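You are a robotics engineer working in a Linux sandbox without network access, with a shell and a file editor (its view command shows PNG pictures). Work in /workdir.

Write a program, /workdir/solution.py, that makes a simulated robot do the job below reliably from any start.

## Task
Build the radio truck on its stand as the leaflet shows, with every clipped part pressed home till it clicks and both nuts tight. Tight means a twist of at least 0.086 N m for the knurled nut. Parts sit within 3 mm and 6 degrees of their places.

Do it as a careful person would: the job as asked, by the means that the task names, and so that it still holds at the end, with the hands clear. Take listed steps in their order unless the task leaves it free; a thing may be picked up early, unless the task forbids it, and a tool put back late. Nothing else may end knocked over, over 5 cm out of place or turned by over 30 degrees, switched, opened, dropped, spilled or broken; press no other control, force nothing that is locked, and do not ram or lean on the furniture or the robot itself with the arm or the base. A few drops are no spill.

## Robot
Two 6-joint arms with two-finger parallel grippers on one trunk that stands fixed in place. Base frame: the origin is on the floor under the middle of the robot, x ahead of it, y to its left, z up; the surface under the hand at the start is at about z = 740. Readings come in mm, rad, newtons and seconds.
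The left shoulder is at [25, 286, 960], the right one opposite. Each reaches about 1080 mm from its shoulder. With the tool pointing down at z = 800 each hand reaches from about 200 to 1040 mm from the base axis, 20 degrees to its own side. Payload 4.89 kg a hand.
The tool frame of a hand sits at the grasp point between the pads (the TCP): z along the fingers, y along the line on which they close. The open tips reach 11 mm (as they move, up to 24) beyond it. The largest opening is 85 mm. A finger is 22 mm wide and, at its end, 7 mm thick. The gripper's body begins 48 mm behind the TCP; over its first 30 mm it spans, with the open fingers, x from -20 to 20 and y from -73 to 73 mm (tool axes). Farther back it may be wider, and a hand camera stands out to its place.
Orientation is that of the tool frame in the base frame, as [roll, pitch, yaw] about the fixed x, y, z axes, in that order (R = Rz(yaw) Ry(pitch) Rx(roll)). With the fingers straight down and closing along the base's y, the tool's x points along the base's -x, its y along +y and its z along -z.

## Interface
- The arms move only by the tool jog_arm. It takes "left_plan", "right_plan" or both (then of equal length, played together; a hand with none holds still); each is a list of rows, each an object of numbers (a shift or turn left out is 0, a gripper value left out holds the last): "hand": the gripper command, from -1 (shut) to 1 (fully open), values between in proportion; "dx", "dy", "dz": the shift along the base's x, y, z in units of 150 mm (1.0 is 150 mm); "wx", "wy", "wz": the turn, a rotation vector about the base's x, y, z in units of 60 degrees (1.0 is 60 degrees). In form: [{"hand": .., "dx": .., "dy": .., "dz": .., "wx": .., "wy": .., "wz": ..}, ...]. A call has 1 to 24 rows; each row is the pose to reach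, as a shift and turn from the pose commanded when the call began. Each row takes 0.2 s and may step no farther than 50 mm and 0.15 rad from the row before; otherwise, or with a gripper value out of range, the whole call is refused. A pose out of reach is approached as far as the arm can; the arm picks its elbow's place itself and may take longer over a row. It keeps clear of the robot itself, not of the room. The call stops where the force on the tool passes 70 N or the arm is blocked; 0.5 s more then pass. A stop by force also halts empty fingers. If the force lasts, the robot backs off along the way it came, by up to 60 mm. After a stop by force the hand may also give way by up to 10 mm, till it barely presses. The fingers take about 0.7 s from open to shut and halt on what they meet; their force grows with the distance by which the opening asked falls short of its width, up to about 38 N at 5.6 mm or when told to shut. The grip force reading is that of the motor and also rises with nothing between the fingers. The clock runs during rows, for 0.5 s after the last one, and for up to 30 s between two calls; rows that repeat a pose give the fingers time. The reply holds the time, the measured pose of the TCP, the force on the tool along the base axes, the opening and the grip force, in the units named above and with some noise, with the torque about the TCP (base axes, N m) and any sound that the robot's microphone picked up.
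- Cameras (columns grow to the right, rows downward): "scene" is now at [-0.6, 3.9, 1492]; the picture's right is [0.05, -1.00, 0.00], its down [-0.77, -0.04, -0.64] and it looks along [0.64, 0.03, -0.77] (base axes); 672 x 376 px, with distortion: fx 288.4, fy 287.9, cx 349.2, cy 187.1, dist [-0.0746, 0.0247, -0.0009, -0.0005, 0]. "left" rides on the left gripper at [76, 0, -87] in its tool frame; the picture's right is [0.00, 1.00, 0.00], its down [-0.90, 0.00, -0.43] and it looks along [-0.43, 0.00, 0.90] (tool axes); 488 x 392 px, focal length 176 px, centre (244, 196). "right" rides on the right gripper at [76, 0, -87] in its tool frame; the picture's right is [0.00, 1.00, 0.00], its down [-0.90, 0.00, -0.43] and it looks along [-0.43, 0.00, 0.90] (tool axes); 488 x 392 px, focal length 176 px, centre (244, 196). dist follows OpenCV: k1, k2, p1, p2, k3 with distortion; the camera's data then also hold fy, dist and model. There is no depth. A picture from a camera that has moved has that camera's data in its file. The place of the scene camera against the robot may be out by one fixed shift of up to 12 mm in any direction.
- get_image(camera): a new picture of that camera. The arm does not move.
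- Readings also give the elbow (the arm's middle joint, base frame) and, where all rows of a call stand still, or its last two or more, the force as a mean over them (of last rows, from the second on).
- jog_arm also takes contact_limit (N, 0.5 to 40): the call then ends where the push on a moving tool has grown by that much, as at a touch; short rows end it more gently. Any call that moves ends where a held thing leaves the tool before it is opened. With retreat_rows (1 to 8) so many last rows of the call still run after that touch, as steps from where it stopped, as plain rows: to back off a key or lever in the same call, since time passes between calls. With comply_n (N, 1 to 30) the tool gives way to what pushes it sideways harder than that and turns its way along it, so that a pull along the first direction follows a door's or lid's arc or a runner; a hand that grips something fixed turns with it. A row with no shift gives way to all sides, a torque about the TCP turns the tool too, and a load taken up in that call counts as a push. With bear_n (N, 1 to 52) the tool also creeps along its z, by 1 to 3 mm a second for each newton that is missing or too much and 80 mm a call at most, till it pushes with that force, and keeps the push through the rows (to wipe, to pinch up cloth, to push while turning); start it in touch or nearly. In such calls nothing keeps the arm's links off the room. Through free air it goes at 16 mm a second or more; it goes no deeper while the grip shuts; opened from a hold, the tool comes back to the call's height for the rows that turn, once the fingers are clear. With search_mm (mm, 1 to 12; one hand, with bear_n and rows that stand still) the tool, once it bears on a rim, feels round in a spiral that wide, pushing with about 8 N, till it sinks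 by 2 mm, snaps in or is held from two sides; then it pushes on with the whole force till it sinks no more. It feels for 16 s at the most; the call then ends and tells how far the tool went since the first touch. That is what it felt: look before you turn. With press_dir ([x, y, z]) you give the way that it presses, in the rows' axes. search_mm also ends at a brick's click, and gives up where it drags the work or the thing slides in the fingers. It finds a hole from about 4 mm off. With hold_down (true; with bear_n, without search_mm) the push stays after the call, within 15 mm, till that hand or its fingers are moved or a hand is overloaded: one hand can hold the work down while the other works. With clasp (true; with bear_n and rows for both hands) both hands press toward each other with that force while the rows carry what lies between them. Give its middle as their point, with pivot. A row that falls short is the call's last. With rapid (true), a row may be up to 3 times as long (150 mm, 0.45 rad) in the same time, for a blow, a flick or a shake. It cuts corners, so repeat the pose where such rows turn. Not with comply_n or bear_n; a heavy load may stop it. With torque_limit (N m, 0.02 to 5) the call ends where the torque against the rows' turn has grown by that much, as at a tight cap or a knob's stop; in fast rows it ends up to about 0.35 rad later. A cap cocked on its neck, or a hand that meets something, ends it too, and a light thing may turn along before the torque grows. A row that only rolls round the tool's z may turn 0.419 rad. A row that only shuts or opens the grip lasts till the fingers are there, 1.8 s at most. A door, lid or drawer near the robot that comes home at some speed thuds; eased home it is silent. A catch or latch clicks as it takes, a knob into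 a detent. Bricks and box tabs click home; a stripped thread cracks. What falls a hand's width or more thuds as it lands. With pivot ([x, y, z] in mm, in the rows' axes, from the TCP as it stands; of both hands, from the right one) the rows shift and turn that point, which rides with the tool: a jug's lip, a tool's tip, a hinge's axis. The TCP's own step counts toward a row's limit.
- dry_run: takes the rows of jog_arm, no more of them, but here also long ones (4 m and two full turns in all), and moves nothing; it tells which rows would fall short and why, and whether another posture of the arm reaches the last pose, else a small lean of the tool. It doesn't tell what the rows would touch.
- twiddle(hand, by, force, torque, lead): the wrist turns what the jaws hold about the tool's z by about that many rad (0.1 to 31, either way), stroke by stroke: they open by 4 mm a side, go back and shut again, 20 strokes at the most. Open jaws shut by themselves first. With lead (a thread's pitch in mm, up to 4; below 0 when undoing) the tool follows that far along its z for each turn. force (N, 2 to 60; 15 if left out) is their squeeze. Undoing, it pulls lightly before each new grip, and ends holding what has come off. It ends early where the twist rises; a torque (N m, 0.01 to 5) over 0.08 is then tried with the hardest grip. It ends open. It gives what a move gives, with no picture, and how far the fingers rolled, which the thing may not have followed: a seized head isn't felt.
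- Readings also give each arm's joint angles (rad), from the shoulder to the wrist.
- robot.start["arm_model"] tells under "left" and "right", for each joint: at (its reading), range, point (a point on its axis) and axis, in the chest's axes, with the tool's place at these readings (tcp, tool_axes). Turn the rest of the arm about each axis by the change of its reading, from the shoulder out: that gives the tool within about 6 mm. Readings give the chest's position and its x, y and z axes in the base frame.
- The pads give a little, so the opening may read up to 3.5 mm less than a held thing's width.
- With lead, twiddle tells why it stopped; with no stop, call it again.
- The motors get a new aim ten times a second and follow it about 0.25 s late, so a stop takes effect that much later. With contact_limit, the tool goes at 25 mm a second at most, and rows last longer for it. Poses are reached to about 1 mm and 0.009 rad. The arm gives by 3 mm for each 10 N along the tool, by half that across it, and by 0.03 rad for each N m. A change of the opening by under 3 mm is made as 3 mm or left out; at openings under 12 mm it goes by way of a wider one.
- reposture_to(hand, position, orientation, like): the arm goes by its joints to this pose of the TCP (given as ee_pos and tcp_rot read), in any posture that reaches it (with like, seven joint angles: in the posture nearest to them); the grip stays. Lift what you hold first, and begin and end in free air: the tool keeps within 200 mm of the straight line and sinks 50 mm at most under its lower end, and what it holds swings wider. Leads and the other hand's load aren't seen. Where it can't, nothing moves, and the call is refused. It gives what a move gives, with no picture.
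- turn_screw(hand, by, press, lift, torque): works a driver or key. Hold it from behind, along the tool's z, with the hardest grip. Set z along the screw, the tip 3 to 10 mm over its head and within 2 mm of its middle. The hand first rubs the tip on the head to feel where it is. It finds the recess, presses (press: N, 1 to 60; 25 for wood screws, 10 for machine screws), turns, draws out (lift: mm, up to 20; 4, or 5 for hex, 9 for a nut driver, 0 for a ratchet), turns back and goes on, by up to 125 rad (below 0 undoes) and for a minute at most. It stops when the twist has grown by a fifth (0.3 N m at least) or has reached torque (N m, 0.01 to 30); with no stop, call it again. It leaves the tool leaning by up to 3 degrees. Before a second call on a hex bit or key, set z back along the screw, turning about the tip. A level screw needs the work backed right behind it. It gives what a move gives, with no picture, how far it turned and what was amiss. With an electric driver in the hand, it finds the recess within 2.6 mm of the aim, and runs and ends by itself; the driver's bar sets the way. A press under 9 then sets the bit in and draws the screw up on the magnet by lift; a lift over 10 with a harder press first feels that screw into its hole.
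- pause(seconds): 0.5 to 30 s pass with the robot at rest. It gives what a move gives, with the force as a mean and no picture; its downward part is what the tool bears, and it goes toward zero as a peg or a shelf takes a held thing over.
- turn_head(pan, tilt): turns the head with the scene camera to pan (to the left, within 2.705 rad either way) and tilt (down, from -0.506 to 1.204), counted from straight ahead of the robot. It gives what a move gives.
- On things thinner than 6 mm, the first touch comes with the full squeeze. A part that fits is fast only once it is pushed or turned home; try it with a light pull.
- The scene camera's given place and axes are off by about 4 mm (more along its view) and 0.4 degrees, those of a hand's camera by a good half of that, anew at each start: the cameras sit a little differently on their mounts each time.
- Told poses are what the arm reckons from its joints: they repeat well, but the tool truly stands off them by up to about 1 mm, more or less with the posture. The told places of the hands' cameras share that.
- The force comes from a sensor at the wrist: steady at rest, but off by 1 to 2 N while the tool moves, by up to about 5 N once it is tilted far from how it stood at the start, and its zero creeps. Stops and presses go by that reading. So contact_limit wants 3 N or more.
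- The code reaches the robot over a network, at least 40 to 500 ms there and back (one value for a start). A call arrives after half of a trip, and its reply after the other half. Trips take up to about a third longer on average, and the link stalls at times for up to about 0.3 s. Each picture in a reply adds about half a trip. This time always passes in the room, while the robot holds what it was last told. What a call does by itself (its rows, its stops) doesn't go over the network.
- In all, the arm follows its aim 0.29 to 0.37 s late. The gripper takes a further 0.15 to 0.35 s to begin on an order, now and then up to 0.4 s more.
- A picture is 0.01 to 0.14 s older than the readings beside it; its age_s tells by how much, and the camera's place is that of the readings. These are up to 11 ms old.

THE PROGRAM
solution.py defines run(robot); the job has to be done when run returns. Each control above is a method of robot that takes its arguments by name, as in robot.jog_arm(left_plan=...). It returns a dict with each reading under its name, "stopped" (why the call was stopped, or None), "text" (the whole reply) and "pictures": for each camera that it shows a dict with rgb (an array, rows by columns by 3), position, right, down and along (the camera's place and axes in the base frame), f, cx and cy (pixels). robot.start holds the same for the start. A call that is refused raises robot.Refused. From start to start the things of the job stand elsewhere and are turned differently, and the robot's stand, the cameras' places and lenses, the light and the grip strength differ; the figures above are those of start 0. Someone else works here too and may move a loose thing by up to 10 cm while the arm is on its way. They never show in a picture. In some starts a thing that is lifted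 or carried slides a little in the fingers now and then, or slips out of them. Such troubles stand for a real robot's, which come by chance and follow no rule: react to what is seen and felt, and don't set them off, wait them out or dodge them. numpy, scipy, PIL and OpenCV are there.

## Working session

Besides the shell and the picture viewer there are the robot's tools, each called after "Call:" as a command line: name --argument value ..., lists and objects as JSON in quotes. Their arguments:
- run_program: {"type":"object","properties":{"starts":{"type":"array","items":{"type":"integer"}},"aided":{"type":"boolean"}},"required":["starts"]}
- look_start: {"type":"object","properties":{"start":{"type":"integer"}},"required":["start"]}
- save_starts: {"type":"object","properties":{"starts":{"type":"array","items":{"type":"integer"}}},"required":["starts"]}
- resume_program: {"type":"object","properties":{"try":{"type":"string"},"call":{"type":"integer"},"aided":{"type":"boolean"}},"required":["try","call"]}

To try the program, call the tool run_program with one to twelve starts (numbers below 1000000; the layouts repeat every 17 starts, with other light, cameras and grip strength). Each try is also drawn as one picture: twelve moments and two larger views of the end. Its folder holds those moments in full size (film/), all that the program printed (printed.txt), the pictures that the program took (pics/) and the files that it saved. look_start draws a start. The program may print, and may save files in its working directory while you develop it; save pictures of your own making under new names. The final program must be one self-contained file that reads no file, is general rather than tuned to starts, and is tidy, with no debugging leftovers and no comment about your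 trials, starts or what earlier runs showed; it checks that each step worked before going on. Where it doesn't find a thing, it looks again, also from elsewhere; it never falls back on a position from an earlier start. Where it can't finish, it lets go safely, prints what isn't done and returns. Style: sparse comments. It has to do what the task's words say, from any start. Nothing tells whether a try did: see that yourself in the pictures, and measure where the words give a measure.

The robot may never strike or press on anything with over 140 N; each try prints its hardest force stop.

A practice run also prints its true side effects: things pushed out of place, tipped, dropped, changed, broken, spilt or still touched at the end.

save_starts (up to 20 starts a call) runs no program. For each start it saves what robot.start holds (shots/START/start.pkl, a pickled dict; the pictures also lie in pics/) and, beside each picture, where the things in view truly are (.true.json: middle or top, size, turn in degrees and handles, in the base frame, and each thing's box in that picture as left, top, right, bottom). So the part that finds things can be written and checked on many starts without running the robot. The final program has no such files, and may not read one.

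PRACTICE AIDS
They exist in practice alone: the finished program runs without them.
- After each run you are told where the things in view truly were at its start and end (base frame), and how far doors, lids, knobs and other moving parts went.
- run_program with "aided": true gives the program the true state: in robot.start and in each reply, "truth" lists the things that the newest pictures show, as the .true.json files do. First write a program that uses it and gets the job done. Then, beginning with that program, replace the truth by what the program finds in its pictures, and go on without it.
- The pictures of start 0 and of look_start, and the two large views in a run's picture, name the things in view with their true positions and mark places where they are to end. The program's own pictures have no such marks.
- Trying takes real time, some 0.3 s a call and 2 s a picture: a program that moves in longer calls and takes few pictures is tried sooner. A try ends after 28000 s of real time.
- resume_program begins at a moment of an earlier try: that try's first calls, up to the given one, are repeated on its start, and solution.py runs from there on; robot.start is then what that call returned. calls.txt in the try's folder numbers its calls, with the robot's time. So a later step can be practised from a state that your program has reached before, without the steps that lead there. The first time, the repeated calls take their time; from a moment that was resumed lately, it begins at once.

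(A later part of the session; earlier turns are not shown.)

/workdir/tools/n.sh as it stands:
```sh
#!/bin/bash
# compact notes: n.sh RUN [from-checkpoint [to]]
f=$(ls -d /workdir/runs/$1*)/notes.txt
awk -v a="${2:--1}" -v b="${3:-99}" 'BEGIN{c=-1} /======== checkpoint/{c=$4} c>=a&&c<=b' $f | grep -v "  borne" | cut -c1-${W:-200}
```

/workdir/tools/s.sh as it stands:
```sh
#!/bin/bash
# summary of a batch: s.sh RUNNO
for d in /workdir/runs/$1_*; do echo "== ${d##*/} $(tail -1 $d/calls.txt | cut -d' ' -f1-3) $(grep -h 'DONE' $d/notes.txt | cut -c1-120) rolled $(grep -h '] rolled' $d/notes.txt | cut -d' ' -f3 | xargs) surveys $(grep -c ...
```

Call:
run_program --starts '[127,129,130,131,132,133,134,135,138,139,140,143]' --aided true

```text
start 127: the program ran to its end; ended at 2091 s after 885 calls; force stops 0; side effects: none; picture: runs/043_start127/film.png
truly, at the start (base frame, mm): geared axle middle [533.0, 550.0, 770.0], turned -69.0 degrees; plain axle middle [725.0, 300.0, 784.0], turned -90.0 degrees; battery pack middle [586.0, 159.0, 763.0], turned 165.0 degrees; battery strap middle [719.0, 104.0, 760.0], turned -13.0 degrees; truck body middle [783.0, -406.0, 784.0], turned 135.0 degrees; truck motor middle [761.0, 403.0, 766.0], turned 77.0 degrees; axle keeper middle [489.0, 172.0, 759.0], turned -76.0 degrees; axle keeper middle [832.0, 310.0, 750.0], turned 4.0 degrees; steering servo middle [487.0, 67.0, 751.0], turned -7.0 degrees; receiver middle [459.0, 284.0, 748.0], turned 12.0 degrees; knurled nut middle [729.0, 6.0, 760.0], turned -70.0 degrees; knurled nut middle [461.0, -134.0, 746.0], turned 141.0 degrees; bumper middle [557.0, -36.0, 762.0], turned 153.0 degrees; bumper middle [730.0, -179.0, 762.0], turned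 -6.0 degrees; post stopper middle [683.0, -211.0, 761.0], turned 149.0 degrees; post stopper middle [795.0, 138.0, 761.0], turned 96.0 degrees
truly, at the end (base frame, mm): geared axle middle [633.0, 78.0, 794.0], turned 91.0 degrees; plain axle middle [634.0, -95.0, 794.0], turned 91.0 degrees; truck body middle [633.0, -9.0, 831.0], turned -90.0 degrees; bumper middle [634.0, -139.0, 789.0], turned -90.0 degrees; bumper middle [632.0, 119.0, 789.0], turned 91.0 degrees; post stopper middle [634.0, -114.0, 832.0], turned 172.0 degrees; post stopper middle [632.0, 96.0, 832.0], turned 81.0 degrees; spoiler middle [632.0, 67.0, 842.0], turned -89.0 degrees; lamp bar middle [633.0, -13.0, 861.0], turned -90.0 degrees; aerial tube middle [661.0, -75.0, 888.0], turned 103.0 degrees
undone []

start 129: the program ran to its end; ended at 2014 s after 898 calls; force stops 0; side effects: none; picture: runs/043_start129/film.png
truly, at the start (base frame, mm): geared axle middle [675.0, 315.0, 784.0], turned -90.0 degrees; plain axle middle [418.0, 406.0, 770.0], turned 170.0 degrees; battery pack middle [558.0, 475.0, 763.0], turned 111.0 degrees; battery strap middle [661.0, 155.0, 760.0], turned -88.0 degrees; truck body middle [753.0, -172.0, 784.0], turned 179.0 degrees; truck motor middle [678.0, 569.0, 761.0], turned 165.0 degrees; axle keeper middle [469.0, 298.0, 759.0], turned 89.0 degrees; axle keeper middle [646.0, 409.0, 766.0], turned -50.0 degrees; steering servo middle [565.0, 535.0, 760.0], turned -20.0 degrees; receiver middle [776.0, 337.0, 748.0], turned 0.0 degrees; knurled nut middle [663.0, -96.0, 760.0], turned 127.0 degrees; knurled nut middle [543.0, -77.0, 760.0], turned -111.0 degrees; bumper middle [553.0, -148.0, 762.0], turned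 -118.0 degrees; bumper middle [435.0, -249.0, 748.0], turned 30.0 degrees; post stopper middle [722.0, 139.0, 761.0], turned 133.0 degrees; post stopper middle [467.0, 161.0, 761.0], turned 78.0 degrees
truly, at the end (base frame, mm): geared axle middle [582.0, 178.0, 794.0], turned -89.0 degrees; plain axle middle [584.0, 5.0, 794.0], turned 91.0 degrees; truck body middle [583.0, 91.0, 831.0], turned -90.0 degrees; bumper middle [584.0, -39.0, 789.0], turned -90.0 degrees; bumper middle [583.0, 219.0, 789.0], turned -90.0 degrees; post stopper middle [584.0, -14.0, 832.0], turned 114.0 degrees; spoiler middle [583.0, 167.0, 842.0], turned -90.0 degrees; lamp bar middle [583.0, 87.0, 861.0], turned -90.0 degrees; aerial tube middle [610.0, 25.0, 888.0], turned 72.0 degrees
undone []

start 130: the program ran to its end; ended at 2360 s after 1057 calls; force stops 0; side effects: none; picture: runs/043_start130/film.png
truly, at the start (base frame, mm): geared axle middle [675.0, 215.0, 784.0], turned -90.0 degrees; plain axle middle [541.0, 469.0, 778.0], turned 141.0 degrees; battery pack middle [689.0, 382.0, 763.0], turned -84.0 degrees; battery strap middle [688.0, 113.0, 760.0], turned -170.0 degrees; truck body middle [776.0, -345.0, 782.0], turned 47.0 degrees; truck motor middle [780.0, 282.0, 752.0], turned -104.0 degrees; axle keeper middle [428.0, 115.0, 759.0], turned -76.0 degrees; axle keeper middle [399.0, 182.0, 752.0], turned 116.0 degrees; steering servo middle [654.0, 470.0, 746.0], turned -146.0 degrees; receiver middle [483.0, 345.0, 762.0], turned -100.0 degrees; knurled nut middle [348.0, -27.0, 746.0], turned -177.0 degrees; knurled nut middle [478.0, 175.0, 760.0], turned 83.0 degrees; bumper middle [415.0, -104.0, 748.0], turned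 -109.0 degrees; bumper middle [434.0, -362.0, 748.0], turned 28.0 degrees; post stopper middle [417.0, -152.0, 747.0], turned 38.0 degrees; post stopper middle [468.0, -301.0, 761.0], turned 49.0 degrees
truly, at the end (base frame, mm): geared axle middle [582.0, 79.0, 794.0], turned -89.0 degrees; plain axle middle [584.0, -94.0, 794.0], turned 91.0 degrees; truck body middle [583.0, -9.0, 831.0], turned -90.0 degrees; bumper middle [582.0, 120.0, 789.0], turned 90.0 degrees; bumper middle [584.0, -138.0, 789.0], turned 90.0 degrees; spoiler middle [583.0, 67.0, 842.0], turned -89.0 degrees; lamp bar middle [583.0, -13.0, 861.0], turned -89.0 degrees; aerial tube middle [610.0, -75.0, 888.0], turned -114.0 degrees
undone []

start 131: the program ran to its end; ended at 2618 s after 1150 calls; force stops 0; side effects: none; picture: runs/043_start131/film.png
truly, at the start (base frame, mm): geared axle middle [757.0, 412.0, 784.0], turned -6.0 degrees; plain axle middle [789.0, 196.0, 784.0], turned 175.0 degrees; battery pack middle [764.0, 527.0, 763.0], turned -77.0 degrees; battery strap middle [560.0, 73.0, 760.0], turned -107.0 degrees; truck body middle [793.0, -215.0, 784.0], turned -90.0 degrees; truck motor middle [501.0, 234.0, 752.0], turned -32.0 degrees; axle keeper middle [498.0, 52.0, 752.0], turned 168.0 degrees; axle keeper middle [582.0, 520.0, 766.0], turned -67.0 degrees; steering servo middle [711.0, 553.0, 751.0], turned -178.0 degrees; receiver middle [542.0, 169.0, 748.0], turned -99.0 degrees; knurled nut middle [636.0, 172.0, 760.0], turned 160.0 degrees; knurled nut middle [611.0, -5.0, 760.0], turned -12.0 degrees; bumper middle [666.0, -236.0, 762.0], turned 140.0 degrees; bumper middle [799.0, 53.0, 762.0], turned 33.0 degrees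; post stopper middle [632.0, -45.0, 761.0], turned -128.0 degrees; post stopper middle [673.0, -160.0, 761.0], turned 144.0 degrees
truly, at the end (base frame, mm): geared axle middle [681.0, 178.0, 794.0], turned -89.0 degrees; plain axle middle [683.0, 5.0, 794.0], turned 90.0 degrees; truck body middle [681.0, 90.0, 831.0], turned -90.0 degrees; bumper middle [681.0, 219.0, 789.0], turned -89.0 degrees; bumper middle [682.0, -39.0, 789.0], turned 90.0 degrees; post stopper middle [682.0, -14.0, 832.0], turned -148.0 degrees; post stopper middle [681.0, 196.0, 832.0], turned -85.0 degrees; spoiler middle [681.0, 166.0, 842.0], turned -91.0 degrees; lamp bar middle [681.0, 86.0, 861.0], turned -90.0 degrees; aerial tube middle [708.0, 24.0, 888.0], turned -65.0 degrees
undone []

start 132: the program ran to its end; ended at 2016 s after 933 calls; force stops 0; side effects: none; picture: runs/043_start132/film.png
truly, at the start (base frame, mm): geared axle middle [825.0, 315.0, 784.0], turned -90.0 degrees; plain axle middle [825.0, 400.0, 784.0], turned -90.0 degrees; battery pack middle [553.0, 410.0, 749.0], turned 27.0 degrees; battery strap middle [807.0, 210.0, 760.0], turned 121.0 degrees; truck body middle [922.0, -247.0, 783.0], turned 38.0 degrees; truck motor middle [752.0, 510.0, 766.0], turned -34.0 degrees; axle keeper middle [842.0, 487.0, 766.0], turned 133.0 degrees; axle keeper middle [615.0, 298.0, 766.0], turned 15.0 degrees; steering servo middle [677.0, 485.0, 760.0], turned -19.0 degrees; receiver middle [655.0, 555.0, 748.0], turned -70.0 degrees; knurled nut middle [696.0, 319.0, 760.0], turned 110.0 degrees; knurled nut middle [518.0, 97.0, 746.0], turned 136.0 degrees; bumper middle [553.0, -103.0, 748.0], turned -32.0 degrees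; bumper middle [590.0, 116.0, 756.0], turned 136.0 degrees; post stopper middle [653.0, 232.0, 761.0], turned -129.0 degrees; post stopper middle [666.0, 122.0, 761.0], turned -59.0 degrees
truly, at the end (base frame, mm): geared axle middle [732.0, 178.0, 794.0], turned -89.0 degrees; plain axle middle [734.0, 5.0, 794.0], turned 90.0 degrees; truck body middle [733.0, 90.0, 831.0], turned -90.0 degrees; bumper middle [733.0, -39.0, 789.0], turned 90.0 degrees; bumper middle [733.0, 219.0, 789.0], turned 90.0 degrees; post stopper middle [733.0, 196.0, 832.0], turned 173.0 degrees; post stopper middle [733.0, -14.0, 832.0], turned -100.0 degrees; spoiler middle [733.0, 166.0, 842.0], turned -89.0 degrees; lamp bar middle [733.0, 86.0, 861.0], turned -90.0 degrees; aerial tube middle [760.0, 24.0, 888.0], turned -114.0 degrees
undone []

start 133: the program ran to its end; ended at 2345 s after 1057 calls; force stops 0; side effects: none; picture: runs/043_start133/film.png
truly, at the start (base frame, mm): geared axle middle [725.0, 265.0, 784.0], turned -90.0 degrees; plain axle middle [771.0, 393.0, 784.0], turned 41.0 degrees; battery pack middle [482.0, 448.0, 749.0], turned 88.0 degrees; battery strap middle [567.0, -61.0, 760.0], turned 91.0 degrees; truck body middle [743.0, -265.0, 784.0], turned -90.0 degrees; truck motor middle [633.0, 414.0, 766.0], turned 167.0 degrees; axle keeper middle [444.0, 219.0, 750.0], turned 141.0 degrees; axle keeper middle [754.0, 189.0, 766.0], turned 91.0 degrees; steering servo middle [493.0, 302.0, 751.0], turned 108.0 degrees; receiver middle [475.0, 109.0, 748.0], turned 27.0 degrees; knurled nut middle [695.0, 212.0, 760.0], turned 156.0 degrees; knurled nut middle [767.0, 127.0, 760.0], turned -130.0 degrees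; bumper middle [480.0, 33.0, 755.0], turned -50.0 degrees; bumper middle [710.0, -14.0, 762.0], turned -129.0 degrees; post stopper middle [498.0, -99.0, 747.0], turned 93.0 degrees; post stopper middle [788.0, -2.0, 761.0], turned -32.0 degrees
truly, at the end (base frame, mm): geared axle middle [633.0, 128.0, 794.0], turned -90.0 degrees; plain axle middle [632.0, -45.0, 794.0], turned -90.0 degrees; battery pack middle [633.0, 48.0, 790.0], turned 89.0 degrees; battery strap middle [634.0, 49.0, 806.0], turned 89.0 degrees; truck body middle [633.0, 40.0, 831.0], turned -90.0 degrees; truck motor middle [634.0, 108.0, 794.0], turned -90.0 degrees; axle keeper middle [632.0, -45.0, 809.0], turned 89.0 degrees; axle keeper middle [634.0, 128.0, 809.0], turned 90.0 degrees; steering servo middle [617.0, -15.0, 796.0], turned -90.0 degrees; receiver middle [648.0, -15.0, 789.0], turned -90.0 degrees; knurled nut middle [633.0, 87.0, 809.0], turned 57.0 degrees; knurled nut middle [633.0, 9.0, 809.0], turned 128.0 degrees; bumper middle [632.0, -89.0, 789.0], turned -90.0 degrees; bumper middle [634.0, 169.0, 789.0], turned 90.0 degrees; post stopper middle [634.0, 146.0, 832.0], turned -137.0 degrees; post stopper middle [632.0, -64.0, 832.0], turned -29.0 degrees
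undone []

start 134: the program ran to its end; ended at 4534 s after 2604 calls; force stops 0; side effects: none; picture: runs/043_start134/film.png
truly, at the start (base frame, mm): geared axle middle [725.0, 215.0, 784.0], turned -90.0 degrees; plain axle middle [566.0, 248.0, 784.0], turned 70.0 degrees; battery pack middle [599.0, 487.0, 749.0], turned 155.0 degrees; battery strap middle [718.0, 77.0, 760.0], turned 59.0 degrees; truck body middle [743.0, -315.0, 784.0], turned -90.0 degrees; truck motor middle [539.0, 139.0, 766.0], turned 123.0 degrees; axle keeper middle [489.0, 341.0, 759.0], turned -88.0 degrees; axle keeper middle [781.0, 381.0, 766.0], turned 21.0 degrees; steering servo middle [513.0, 69.0, 760.0], turned -99.0 degrees; receiver middle [635.0, 353.0, 762.0], turned -115.0 degrees; knurled nut middle [488.0, 4.0, 746.0], turned 153.0 degrees; knurled nut middle [679.0, -299.0, 760.0], turned -140.0 degrees; bumper middle [533.0, -438.0, 762.0], turned 162.0 degrees; bumper middle [827.0, -301.0, 756.0], turned -58.0 degrees; post stopper middle [584.0, -8.0, 761.0], turned 61.0 degrees; post stopper middle [512.0, -355.0, 761.0], turned 97.0 degrees
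truly, at the end (base frame, mm): geared axle middle [633.0, 78.0, 794.0], turned -90.0 degrees; plain axle middle [634.0, -95.0, 794.0], turned -90.0 degrees; truck body middle [633.0, -10.0, 831.0], turned -90.0 degrees; bumper middle [633.0, -139.0, 789.0], turned -90.0 degrees; bumper middle [634.0, 119.0, 789.0], turned -90.0 degrees; spoiler middle [567.0, -273.0, 771.0], turned 30.0 degrees; lamp bar middle [724.0, -249.0, 779.0], turned -59.0 degrees; aerial tube middle [660.0, -76.0, 888.0], turned -158.0 degrees
truly, parts that move: brown carton left bottom flap turns from 90 (shut) to 0 (open) degrees: 0 at the start, 0 to 0 on the way, 0 at the end
undone ['lamp bar', 'spoiler']

start 135: the program ran to its end; ended at 2038 s after 954 calls; force stops 0; side effects: none; picture: runs/043_start135/film.png
truly, at the start (base frame, mm): geared axle middle [788.0, 351.0, 784.0], turned 151.0 degrees; plain axle middle [445.0, 358.0, 770.0], turned 168.0 degrees; battery pack middle [726.0, 484.0, 763.0], turned 121.0 degrees; battery strap middle [796.0, 58.0, 760.0], turned -96.0 degrees; truck body middle [819.0, -319.0, 783.0], turned 126.0 degrees; truck motor middle [652.0, 516.0, 752.0], turned -67.0 degrees; axle keeper middle [510.0, 93.0, 759.0], turned 64.0 degrees; axle keeper middle [581.0, 513.0, 750.0], turned -92.0 degrees; steering servo middle [555.0, 354.0, 760.0], turned -149.0 degrees; receiver middle [726.0, 88.0, 762.0], turned -99.0 degrees; knurled nut middle [793.0, -119.0, 760.0], turned -45.0 degrees; knurled nut middle [507.0, 16.0, 760.0], turned 57.0 degrees; bumper middle [542.0, -361.0, 762.0], turned -57.0 degrees; bumper middle [594.0, -237.0, 762.0], turned 88.0 degrees; post stopper middle [640.0, -136.0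, 761.0], turned -173.0 degrees; post stopper middle [776.0, 177.0, 761.0], turned -118.0 degrees
truly, at the end (base frame, mm): geared axle middle [632.0, 128.0, 794.0], turned -89.0 degrees; plain axle middle [635.0, -45.0, 794.0], turned 91.0 degrees; truck body middle [633.0, 40.0, 831.0], turned -90.0 degrees; bumper middle [632.0, 169.0, 789.0], turned 91.0 degrees; bumper middle [634.0, -89.0, 789.0], turned 91.0 degrees; post stopper middle [632.0, 146.0, 832.0], turned 155.0 degrees; post stopper middle [634.0, -64.0, 832.0], turned -143.0 degrees; spoiler middle [633.0, 116.0, 842.0], turned -90.0 degrees; lamp bar middle [634.0, 36.0, 861.0], turned -90.0 degrees; aerial tube middle [661.0, -26.0, 888.0], turned 142.0 degrees
undone []

start 138: the program ran to its end; ended at 1567 s after 874 calls; force stops 0; side effects: none; picture: runs/043_start138/film.png
truly, at the start (base frame, mm): geared axle middle [450.0, 191.0, 770.0], turned -166.0 degrees; plain axle middle [725.0, 300.0, 784.0], turned -90.0 degrees; battery pack middle [477.0, 384.0, 756.0], turned 49.0 degrees; battery strap middle [545.0, 30.0, 760.0], turned 58.0 degrees; truck body middle [743.0, -315.0, 784.0], turned -90.0 degrees; truck motor middle [750.0, 372.0, 766.0], turned 170.0 degrees; axle keeper middle [675.0, 440.0, 759.0], turned 130.0 degrees; axle keeper middle [587.0, 200.0, 766.0], turned 165.0 degrees; steering servo middle [501.0, 457.0, 746.0], turned -9.0 degrees; receiver middle [546.0, 464.0, 753.0], turned 161.0 degrees; knurled nut middle [543.0, 145.0, 760.0], turned 79.0 degrees; knurled nut middle [576.0, -252.0, 760.0], turned -41.0 degrees; bumper middle [477.0, 7.0, 748.0], turned -37.0 degrees; bumper middle [479.0, -88.0, 749.0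], turned 65.0 degrees; post stopper middle [792.0, -66.0, 761.0], turned 94.0 degrees; post stopper middle [678.0, -313.0, 761.0], turned 129.0 degrees
truly, at the end (base frame, mm): geared axle middle [246.0, 107.0, 770.0], turned 179.0 degrees; plain axle middle [732.0, 300.0, 784.0], turned -90.0 degrees; battery pack middle [477.0, 384.0, 756.0], turned 49.0 degrees; battery strap middle [590.0, 351.0, 760.0], turned 60.0 degrees; truck body middle [743.0, -315.0, 784.0], turned -90.0 degrees; truck motor middle [633.0, 58.0, 794.0], turned -90.0 degrees; axle keeper middle [675.0, 440.0, 759.0], turned 130.0 degrees; axle keeper middle [587.0, 200.0, 766.0], turned 165.0 degrees; steering servo middle [501.0, 457.0, 746.0], turned -9.0 degrees; receiver middle [546.0, 464.0, 753.0], turned 161.0 degrees; knurled nut middle [576.0, -252.0, 760.0], turned -41.0 degrees; bumper middle [477.0, 7.0, 748.0], turned -37.0 degrees; bumper middle [479.0, -88.0, 749.0], turned 65.0 degrees; spoiler middle [834.0, -328.0, 757.0], turned -9.0 degrees; lamp bar middle [440.0, -155.0, 746.0], turned 170.0 degrees; aerial tube middle [650.0, -265.0, 818.0], turned -90.0 degrees
undone ['geared axle', 'plain axle', 'keeper', 'keeper', 'receiver', 'servo', 'battery', 'strap', 'nut', 'nut', 'bumper', 'bumper', 'body', 'stopper', 'stopper', 'aerial', 'lamp bar', 'spoiler']

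start 139: the program ran to its end; ended at 1914 s after 871 calls; force stops 0; side effects: none; picture: runs/043_start139/film.png
truly, at the start (base frame, mm): geared axle middle [510.0, 355.0, 770.0], turned 177.0 degrees; plain axle middle [802.0, 83.0, 784.0], turned -163.0 degrees; battery pack middle [685.0, 333.0, 763.0], turned 166.0 degrees; battery strap middle [547.0, 165.0, 759.0], turned -3.0 degrees; truck body middle [793.0, -315.0, 784.0], turned -90.0 degrees; truck motor middle [502.0, 228.0, 752.0], turned 50.0 degrees; axle keeper middle [804.0, 428.0, 766.0], turned 113.0 degrees; axle keeper middle [798.0, 200.0, 766.0], turned -57.0 degrees; steering servo middle [750.0, 301.0, 760.0], turned 83.0 degrees; receiver middle [535.0, 121.0, 748.0], turned -11.0 degrees; knurled nut middle [924.0, -272.0, 746.0], turned 165.0 degrees; knurled nut middle [621.0, 80.0, 760.0], turned 75.0 degrees; bumper middle [704.0, -218.0, 762.0], turned -32.0 degrees; bumper middle [814.0, -41.0, 762.0], turned 2.0 degrees; post stopper middle [642.0, -145.0, 761.0], turned 78.0 degrees; post stopper middle [573.0, -216.0, 761.0], turned 95.0 degrees
truly, at the end (base frame, mm): geared axle middle [682.0, 79.0, 794.0], turned -90.0 degrees; plain axle middle [683.0, -95.0, 794.0], turned 90.0 degrees; battery pack middle [683.0, -1.0, 790.0], turned 90.0 degrees; battery strap middle [684.0, -2.0, 806.0], turned -89.0 degrees; truck body middle [683.0, -10.0, 831.0], turned -90.0 degrees; truck motor middle [684.0, 59.0, 794.0], turned -90.0 degrees; axle keeper middle [684.0, -94.0, 809.0], turned 90.0 degrees; axle keeper middle [683.0, 79.0, 809.0], turned -90.0 degrees; steering servo middle [667.0, -64.0, 796.0], turned -90.0 degrees;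 receiver middle [698.0, -64.0, 789.0], turned -90.0 degrees; knurled nut middle [683.0, 38.0, 809.0], turned -32.0 degrees; bumper middle [684.0, -138.0, 789.0], turned 90.0 degrees; bumper middle [683.0, 120.0, 789.0], turned 90.0 degrees; post stopper middle [683.0, 97.0, 832.0], turned 116.0 degrees; spoiler middle [683.0, 66.0, 842.0], turned -90.0 degrees; lamp bar middle [683.0, -14.0, 861.0], turned -90.0 degrees
undone []

start 140: the program ran to its end; ended at 2680 s after 1189 calls; force stops 0; side effects: none; picture: runs/043_start140/film.png
truly, at the start (base frame, mm): geared axle middle [825.0, 315.0, 784.0], turned -90.0 degrees; plain axle middle [872.0, 442.0, 784.0], turned -128.0 degrees; battery pack middle [588.0, 202.0, 758.0], turned 168.0 degrees; battery strap middle [796.0, 195.0, 760.0], turned -116.0 degrees; truck body middle [844.0, -262.0, 784.0], turned -91.0 degrees; truck motor middle [672.0, 618.0, 752.0], turned -86.0 degrees; axle keeper middle [592.0, 339.0, 752.0], turned -1.0 degrees; axle keeper middle [563.0, 426.0, 752.0], turned 107.0 degrees; steering servo middle [865.0, 159.0, 760.0], turned -45.0 degrees; receiver middle [657.0, 223.0, 762.0], turned -88.0 degrees; knurled nut middle [807.0, 68.0, 760.0], turned 75.0 degrees; knurled nut middle [726.0, -78.0, 760.0], turned 155.0 degrees; bumper middle [656.0, -161.0, 762.0], turned -69.0 degrees; bumper middle [593.0, -18.0, 757.0], turned -38.0 degrees; post stopper middle [548.0, 1.0, 747.0], turned -66.0 degrees; post stopper middle [803.0, 119.0, 761.0], turned -70.0 degrees
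truly, at the end (base frame, mm): geared axle middle [732.0, 178.0, 794.0], turned -90.0 degrees; plain axle middle [734.0, 5.0, 794.0], turned 91.0 degrees; truck body middle [733.0, 91.0, 831.0], turned -90.0 degrees; bumper middle [732.0, 219.0, 789.0], turned -89.0 degrees; bumper middle [734.0, -39.0, 789.0], turned -90.0 degrees; post stopper middle [734.0, -14.0, 832.0], turned -151.0 degrees; spoiler middle [733.0, 167.0, 842.0], turned -89.0 degrees; lamp bar middle [733.0, 87.0, 861.0], turned -90.0 degrees; aerial tube middle [761.0, 25.0, 888.0], turned -51.0 degrees
undone []

start 143: the program ran to its end; ended at 2053 s after 1024 calls; force stops 0; side effects: none; picture: runs/043_start143/film.png
truly, at the start (base frame, mm): geared axle middle [675.0, 215.0, 784.0], turned -90.0 degrees; plain axle middle [403.0, 310.0, 777.0], turned 117.0 degrees; battery pack middle [498.0, 462.0, 757.0], turned -107.0 degrees; battery strap middle [499.0, 40.0, 760.0], turned 37.0 degrees; truck body middle [784.0, -348.0, 782.0], turned 170.0 degrees; truck motor middle [633.0, 437.0, 766.0], turned -96.0 degrees; axle keeper middle [408.0, 4.0, 752.0], turned 40.0 degrees; axle keeper middle [610.0, 298.0, 766.0], turned 100.0 degrees; steering servo middle [422.0, 151.0, 746.0], turned -109.0 degrees; receiver middle [778.0, 299.0, 748.0], turned 114.0 degrees; knurled nut middle [475.0, 146.0, 760.0], turned 77.0 degrees; knurled nut middle [720.0, 82.0, 760.0], turned 32.0 degrees; bumper middle [413.0, -79.0, 748.0], turned 170.0 degrees; bumper middle [651.0, -133.0, 762.0], turned 176.0 degrees; post stopper middle [750.0, -176.0, 761.0], turned -147.0 degrees; post stopper middle [590.0, -447.0, 761.0], turned -176.0 degrees
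truly, at the end (base frame, mm): geared axle middle [583.0, 79.0, 794.0], turned -90.0 degrees; plain axle middle [583.0, -94.0, 794.0], turned 90.0 degrees; battery pack middle [583.0, -1.0, 790.0], turned 90.0 degrees; battery strap middle [583.0, -1.0, 806.0], turned -90.0 degrees; truck body middle [584.0, -9.0, 831.0], turned -90.0 degrees; truck motor middle [584.0, 58.0, 794.0], turned -90.0 degrees; axle keeper middle [583.0, -95.0, 809.0], turned -90.0 degrees; axle keeper middle [583.0, 78.0, 809.0], turned 90.0 degrees; steering servo middle [567.0, -65.0, 796.0], turned -90.0 degrees; receiver middle [598.0, -65.0, 789.0], turned 90.0 degrees; knurled nut middle [583.0, 37.0, 809.0], turned -9.0 degrees; knurled nut middle [583.0, -41.0, 809.0], turned 58.0 degrees; bumper middle [583.0, -139.0, 789.0], turned -90.0 degrees; bumper middle [583.0, 119.0, 789.0], turned 90.0 degrees; post stopper middle [583.0, -114.0, 832.0], turned -126.0 degrees; post stopper middle [583.0, 96.0, 832.0], turned -132.0 degrees
undone []
```

```bash
cd /workdir; tools/s.sh 043
```

```text
== 043_start127 885 2091.1 s [885] DONE [] cpu 199 rolled 37.8 37.6 surveys 1
[623] > twiddle {'by': 2.6, 'force': 15, 'torque': 0.125, 'lead': 0.05} it has come off its thread and is still held | heard: pop 
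== 043_start129 898 2013.8 s [898] DONE [] cpu 224 rolled 37.8 37.8 surveys 1
== 043_start130 1057 2360.0 s [1057] DONE [] cpu 250 rolled 37.8 37.8 surveys 2
[598] !! TROUBLE the nut has been moved
== 043_start131 1150 2618.0 s [1150] DONE [] cpu 248 rolled 37.8 38.1 surveys 3
[220] !! TROUBLE the stopper has been moved
[903] > jog_arm {}  | heard: thud
== 043_start132 933 2015.5 s [933] DONE [] cpu 214 rolled 37.8 37.8 surveys 1
== 043_start133 1057 2344.9 s [1057] DONE [] cpu 253 rolled 37.8 37.8 surveys 2
[116] !! TROUBLE the motor has slipped in the fingers
[354] off aim [0.2 3.6 -0.9 0.9 0.2 0.5] [0.9 0.2 0.6]
== 043_start134 2604 4534.1 s [2604] DONE ['lamp bar', 'spoiler'] cpu 468 rolled 37.8 37.8 surveys 13
[118] > jog_arm {} stopped in row 7 (left hand): the held thing left the tool | heard: thud
[118] !! TROUBLE the motor has slipped in the fingers
[1004] !! TROUBLE the fingers met something on the way to the stopper
[1014] !! TROUBLE there is no room to take the stopper
[1077] !! TROUBLE the fingers met something on the way to the stopper
[1087] !! TROUBLE there is no room to take the stopper
[1445] !! TROUBLE the left arm has no clear way
[1597] !! TROUBLE the left arm has no clear way
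[1600] !! TROUBLE the lamp bar has been moved
[1838] !! TROUBLE the right arm has no clear way
[1945] !! TROUBLE the left arm has no clear way
[1964] !! TROUBLE the left arm has no clear way
[2601] !! END Traceback (most recent call last): File "solution.py", line 2073, in go try: k.build() ~~~~~~~^^ File "solution.py",
== 043_start135 954 2037.8 s [954] DONE [] cpu 242 rolled 37.8 37.8 surveys 1
== 043_start138 874 1566.6 s [874] DONE ['geared axle', 'plain axle', 'keeper', 'keeper', 'receiver', 'servo', 'battery', 'strap', 'nut', 'nut', 'bum rolled  surveys 4
[177] !! TROUBLE the geared axle has slipped in the fingers
[386] !! TROUBLE the geared axle has been moved
[405] !! TROUBLE the fingers did not close on the geared axle
[423] !! TROUBLE the fingers did not close on the geared axle
[441] !! TROUBLE the fingers did not close on the geared axle
[460] !! TROUBLE the fingers did not close on the geared axle
[479] !! TROUBLE the fingers did not close on the geared axle
[497] !! TROUBLE the fingers did not close on the geared axle
[515] !! TROUBLE the fingers did not close on the geared axle
[634] !! TROUBLE the fingers did not close on the geared axle
[652] !! TROUBLE the fingers did not close on the geared axle
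[671] !! TROUBLE the fingers did not close on the geared axle
[690] !! TROUBLE the fingers did not close on the geared axle
[709] !! TROUBLE the fingers did not close on the geared axle
== 043_start139 871 1913.6 s [871] DONE [] cpu 227 rolled 37.8 37.8 surveys 1
== 043_start140 1189 2679.5 s [1189] DONE [] cpu 293 rolled 38.2 38.2 surveys 2
[302] !! TROUBLE the keeper has been moved
[881] !! TAKE OFF bumper
== 043_start143 1024 2053.3 s [1024] DONE [] cpu 204 rolled 37.9 38.2 surveys 2
[561] !! TROUBLE the fingers did not close on the nut
```

```bash
cd /workdir; grep -E "^\[(5[5-9][0-9]|6[0-9][0-9]|70[0-9])\]" runs/043_start127/notes.txt | grep -v "fingers rolled: 2.601 strokes: 2$" | cut -c1-230 | head -60; echo; W=200 tools/n.sh 043_start138 1 1 | head -70
```

```text
[555] examine nut [106, 107, 108] [-16.2 95.6 -20.5] [-0. 0. 124.9] s0.60 m0.70 moved 1.8
[555] -- mount nut left [0. 0. 23.5] [180. 0. 0.] 15.6 1.8
[558] hover 109 [0.1 -0. -0. -0. -0. 0. ] s0.67 l32 [0.8 0. ]
[561] gripped 15.6 15.6 [0.3 0. 0.5] [0.1 -0.4 0.2]
[565] held 110 nut [-0.5 0. -0.4 0.1 -0.8 -0. ] s0.76 l26 [0.7 0. ] first 0.05
[565] truck [-0.5 0.6 -0.1 0. 0. 0. ] s0.54 l1063
[567] touch [-0.4 0.1 0.1] [-1.8 0.7 7.1]
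[623] > twiddle {'by': 2.6, 'force': 15, 'torque': 0.125, 'lead': 0.05} it has come off its thread and is still held | heard: pop fingers rolled: 1.047 strokes: 2
[623] twiddled 1.047 [30.9 -0.5 50.5] [179.8 0. -148.8] 15.6 [0. 0.2 1.6]
[635] > twiddle {'by': 2.6, 'force': 15, 'torque': 0.125, 'lead': 0.05} the twist at the wrist rose to the torque asked for | fingers rolled: 0.157 strokes: 2
[635] twiddled 0.157 [30.5 -0.4 51.1] [179.9 0.1 126.8] 24.3 [-0.4 -0.8 1. ]
[636] rolled 37.6
[637] ======== checkpoint 11 bumper cpu 153
[648] examine bumper [111, 112, 113] [169.9 97.6 -19. ] [0. 0. -95.9] s0.84 m0.91 moved 0.5
[648] -- mount bumper right [0. 0. 16.5] [180. 0. 180.] 58 1.8
[651] hover 114 [0.1 0.2 -0.1 -0. -0.1 0. ] s0.88 l91 [0.9 0. ]
[654] gripped 57.9 58 [-0.1 -0. 0.1] [0.1 -1.7 0. ]
[658] held 115 bumper [-0.4 -0. 0.9 0.2 -0.3 0.1] s0.79 l102 [0.6 0. ] first 0.00
[658] truck [0.5 -0.2 0.1 -0. -0. 0.4] s0.51 l839
[660] touch [0.1 0.2 -0.1] [-1.6 -2.1 5.7]
[661] borne 11 [-129. 0.2 25.3] [-179.7 0. 0. ] [0.1 -1.9 9.4]
[662] borne 14 [-129.1 0.3 25.2] [-179.8 0. 0. ] [-3.5 -3.8 13.3]
[663] > jog_arm {'bear_n': 17}  | heard: snap
[663] borne 17 [-129. 0.1 24.5] [180. 0. 0.] [-2.1 -3.8 15.6]
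[666] ======== checkpoint 12 bumper cpu 159
[675] examine bumper [116, 117, 118] [25.5 -187.1 -32.8] [0. 0. -29.9] s0.80 m0.91 moved 1.6
[675] -- mount bumper right [0. 0. 16.5] [180. 0. 180.] 58 1.6
[679] hover 119 [-0.1 0. -0.1 0. 0. -0. ] s0.62 l92 [0.9 0.1]
[682] gripped 57.9 58 [-0.7 -0. 0.1] [-0.2 -0.8 -0.6]
[686] held 120 bumper [-1.2 0. 0.8 0.2 1.1 0.1] s0.92 l101 [0.9 0. ] first 0.00
[686] truck [-0.5 -0.4 -0.1 0. 0. 0.1] s0.64 l440
[688] touch [0.3 0.5 8. ] [-0.9 0.6 4.4]
[689] > jog_arm {'bear_n': 8, 'search_mm': 3} stopped in row 5 (right hand): it sank and bears again, or is held from two sides | the right tool went since the first touch: [-0.3, 0.4, -7.7]
[689] SEARCHED [0.1 0.8 0.1] [0.4 -1.1 0.3]
[690] borne 11 [130.3 0.3 25.1] [-179.2 0.6 0.1] [-2.3 -2.1 10.8]
[691] > jog_arm {'bear_n': 14}  | heard: snap
[691] borne 14 [130. 0.3 24.2] [-179.6 0.5 0.2] [-3.4 -1.9 12.5]
[694] ======== checkpoint 13 body cpu 162
[703] examine body [121, 122, 123] [396.8 150.6 -2.8] [0.1 0. -134.9] s0.61 m0.59 moved 4.2
[703] -- mount body right [0. 0. 26.] [180. 0. 0.] 56 1.2
[706] hover 124 [0.2 -0.2 0.1 0.1 0.1 -0.1] s0.54 l423 [0.6 0.1]
[709] gripped 56.4 56 [-0.6 -0. -0.4] [0.4 -1. 0. ]

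[136] ======== checkpoint 1 geared axle cpu 76
[145] examine strap [37, 38, 39] [-39.3 -87.9 -27.1] [-0. 0. 147.6] s0.72 m0.68 moved 0.8
[145] -- lay open strap left [0. 0. 29.] [180. 0. 180.] 7 1.6
[148] hover 40 [0.1 0.3 -0.1 -0. 0. -0. ] s0.83 l117 [0.7 0. ]
[151] gripped 8.1 7 [-0.4 -0. -0.1] [0.3 0.7 0.1]
[155] held 41 strap [-0.2 0. 0. 0. 0.4 0.2] s0.72 l79 [0.9 0. ] first 0.00
[157] put [-360. -42. -26.6] [0. 0. 120.] [-0. 0.6 0.2] [0.6 0.7 1.5]
[168] examine geared axle [42, 43, 44] [-200.2 -182.8 -10.8] [0.1 0. -76.6] s0.58 m0.74 moved 1.9
[168] -- mount geared axle left [0. 51.6 40.1] [180. 0. 0.] 24.7 2.3
[171] hover 45 [-0.5 0.2 0.3 0.1 0. 0.1] s0.58 l322 [0.8 0. ]
[174] gripped 24.1 24.7 [-0.3 0. 0.7] [0.3 0.6 0.2]
[177] > jog_arm {} stopped in row 6 (left hand): the held thing left the tool | 
[177] !! TROUBLE the geared axle has slipped in the fingers
[198] followed truck [-0.1 -0.2 -0.1 -0. 0. 0.2] 0.63
[272] standing aerial 0.69
[272] SURVEY 46 75 [('aerial', [256, 17, 36]), ('body', [306, 110, 4]), ('geared axle', [-309, 91, 2]), ('spoiler', [319, 204, -19]), ('battery', [-395, -156, -25]), ('keeper', [-210, -46, -15]), ('ke
[281] examine geared axle [76, 77, 78] [-309.3 92.8 2.8] [-0. 0. 0.] s0.42 m0.39 moved 2.3
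[301] followed truck [0.1 0.1 -0.1 -0. 0. -0. ] 0.62
[373] standing aerial 0.63
[373] SURVEY 79 108 [('aerial', [256, 17, 36]), ('body', [303, 111, 4]), ('geared axle', [-310, 91, 3]), ('spoiler', [320, 203, -17]), ('battery', [-394, -156, -26]), ('keeper', [-210, -46, -15]), ('k
[382] examine geared axle [109, 110, 111] [-309.2 92.5 2.7] [0. -0. -180.] s0.41 m0.41 moved 1.4
[382] -- mount geared axle left [0. -51.6 40.1] [180. 0. 180.] 24.7 2.3
[386] hover 112 [-0.7 0. 0.3 -0. 0.1 0.1] s0.34 l307 [0.3 0. ]
[386] !! TROUBLE the geared axle has been moved
[396] examine geared axle [113, 114, 115] [-309.4 91.7 2.9] [-0. -0. 179.9] s0.42 m0.38 moved 0.8
[396] -- mount geared axle left [0. -51.6 40.1] [180. 0. 180.] 24.7 2.3
[400] hover 116 [-0.6 -0.1 0. -0. -0.2 -0.1] s0.39 l318 [0.3 0. ]
[403] gripped 18.1 24.7 [-0.5 -0. -0.1] [-0.1 0.5 0.2]
[405] !! TROUBLE the fingers did not close on the geared axle
[414] examine geared axle [117, 118, 119] [-309.2 93.8 2.8] [-0. -0. -179.7] s0.42 m0.40 moved 2.1
[414] -- mount geared axle left [0. 51.6 40.1] [180. 0. 180.] 24.7 2.3
[418] hover 120 [0.8 0.5 0. -0. 0.3 0.3] s0.39 l301 [0.5 0. ]
[421] gripped 18.1 24.7 [-0.3 0. -0.2] [0.4 0.9 0.3]
[423] !! TROUBLE the fingers did not close on the geared axle
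[432] examine geared axle [121, 122, 123] [-309. 92.7 2.7] [0. -0. -180.] s0.41 m0.40 moved 1.1
[432] -- mount geared axle left [0. 51.6 44.1] [180. 0. 180.] 24.7 5.9
[436] hover 124 [0.2 -0.1 0. 0. 0.3 0.2] s0.41 l314 [0.5 0. ]
[439] gripped 18.1 24.7 [0. 0. 0.] [0. 1.2 0.4]
[441] !! TROUBLE the fingers did not close on the geared axle
[451] examine geared axle [125, 126, 127] [-309.2 90.4 2.8] [-0. -0. -179.8] s0.42 m0.40 moved 2.2
[451] -- mount geared axle left [0. -51.6 44.1] [180. 0. 180.] 24.7 7.5
[455] hover 128 [-0.7 -0. 0.1 -0. -0.1 -0.2] s0.38 l315 [0.4 0. ]
[458] gripped 18.1 24.7 [0. -0. 0.3] [0. 0.8 0.8]
[460] !! TROUBLE the fingers did not close on the geared axle
[470] examine geared axle [129, 130, 131] [-309.3 91.3 2.8] [-0. -0. -180.] s0.43 m0.38 moved 0.8
[470] -- mount geared axle left [0.8 -51.6 41.4] [180. -22.5 180. ] 24.7 10.0
[474] hover 132 [-0.4 0.2 0.1 -0. -0. -0.7] s0.42 l312 [0.2 0.1]
[477] gripped 18.1 24.7 [-0.1 -0. 0.3] [1.7 0.3 0.3]
[479] !! TROUBLE the fingers did not close on the geared axle
[488] examine geared axle [133, 134, 135] [-309.3 93.5 2.7] [0. -0. -179.8] s0.42 m0.41 moved 2.2
[488] -- mount geared axle left [0.8 51.6 41.4] [180. -22.5 180. ] 24.7 10.1
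[492] hover 136 [0.5 -0.3 0. -0. 0.2 0.7] s0.48 l301 [0.4 0.1]
[495] gripped 18.1 24.7 [-0.3 -0. -0.1] [2.1 0.3 0.8]
[497] !! TROUBLE the fingers did not close on the geared axle
[506] examine geared axle [137, 138, 139] [-309.4 91.5 2.9] [0. -0. 179.7] s0.42 m0.38 moved 2.0
[506] -- mount geared axle left [4.6 -51.6 44.2] [180. -22.5 180. ] 24.7 15.5
[510] hover 140 [-1. -0.2 0. 0. -0. -0.8] s0.41 l293 [0.3 0.1]
[513] gripped 18.1 24.7 [-0.1 0. 0.6] [2.2 0.3 0.3]
[515] !! TROUBLE the fingers did not close on the geared axle
[524] examine geared axle [141, 142, 143] [-309.2 92.2 2.8] [-0. -0. -179.8] s0.41 m0.36 moved 0.8
[544] followed truck [0.1 -0. -0.1 -0. 0. 0. ] 0.63
[617] standing aerial 0.6
[617] SURVEY 144 173 [('aerial', [256, 17, 36]), ('body', [305, 110, 4]), ('geared axle', [-309, 95, 3]), ('spoiler', [318, 201, -24]), ('battery', [-395, -155, -25]), ('keeper', [-210, -46, -15]), ('
[626] examine geared axle [174, 175, 176] [-309.1 94.1 2.6] [0. -0. -179.9] s0.41 m0.41 moved 0.6
[626] -- mount geared axle left [0. -51.6 40.1] [180. 0. 180.] 24.7 2.3
[629] hover 177 [2.1 0.4 -0.2 0. -0.2 -0.3] s0.37 l317 [0.3 0. ]
[632] gripped 18.1 24.7 [-0. 0. 0.6] [-0.3 1. -0.1]
[634] !! TROUBLE the fingers did not close on the geared axle
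[643] examine geared axle [178, 179, 180] [-309.2 98.6 2.9] [-0. -0. -179.9] s0.41 m0.40 moved 4.5
[643] -- mount geared axle left [0. 51.6 40.1] [180. 0. 180.] 24.7 2.3
```

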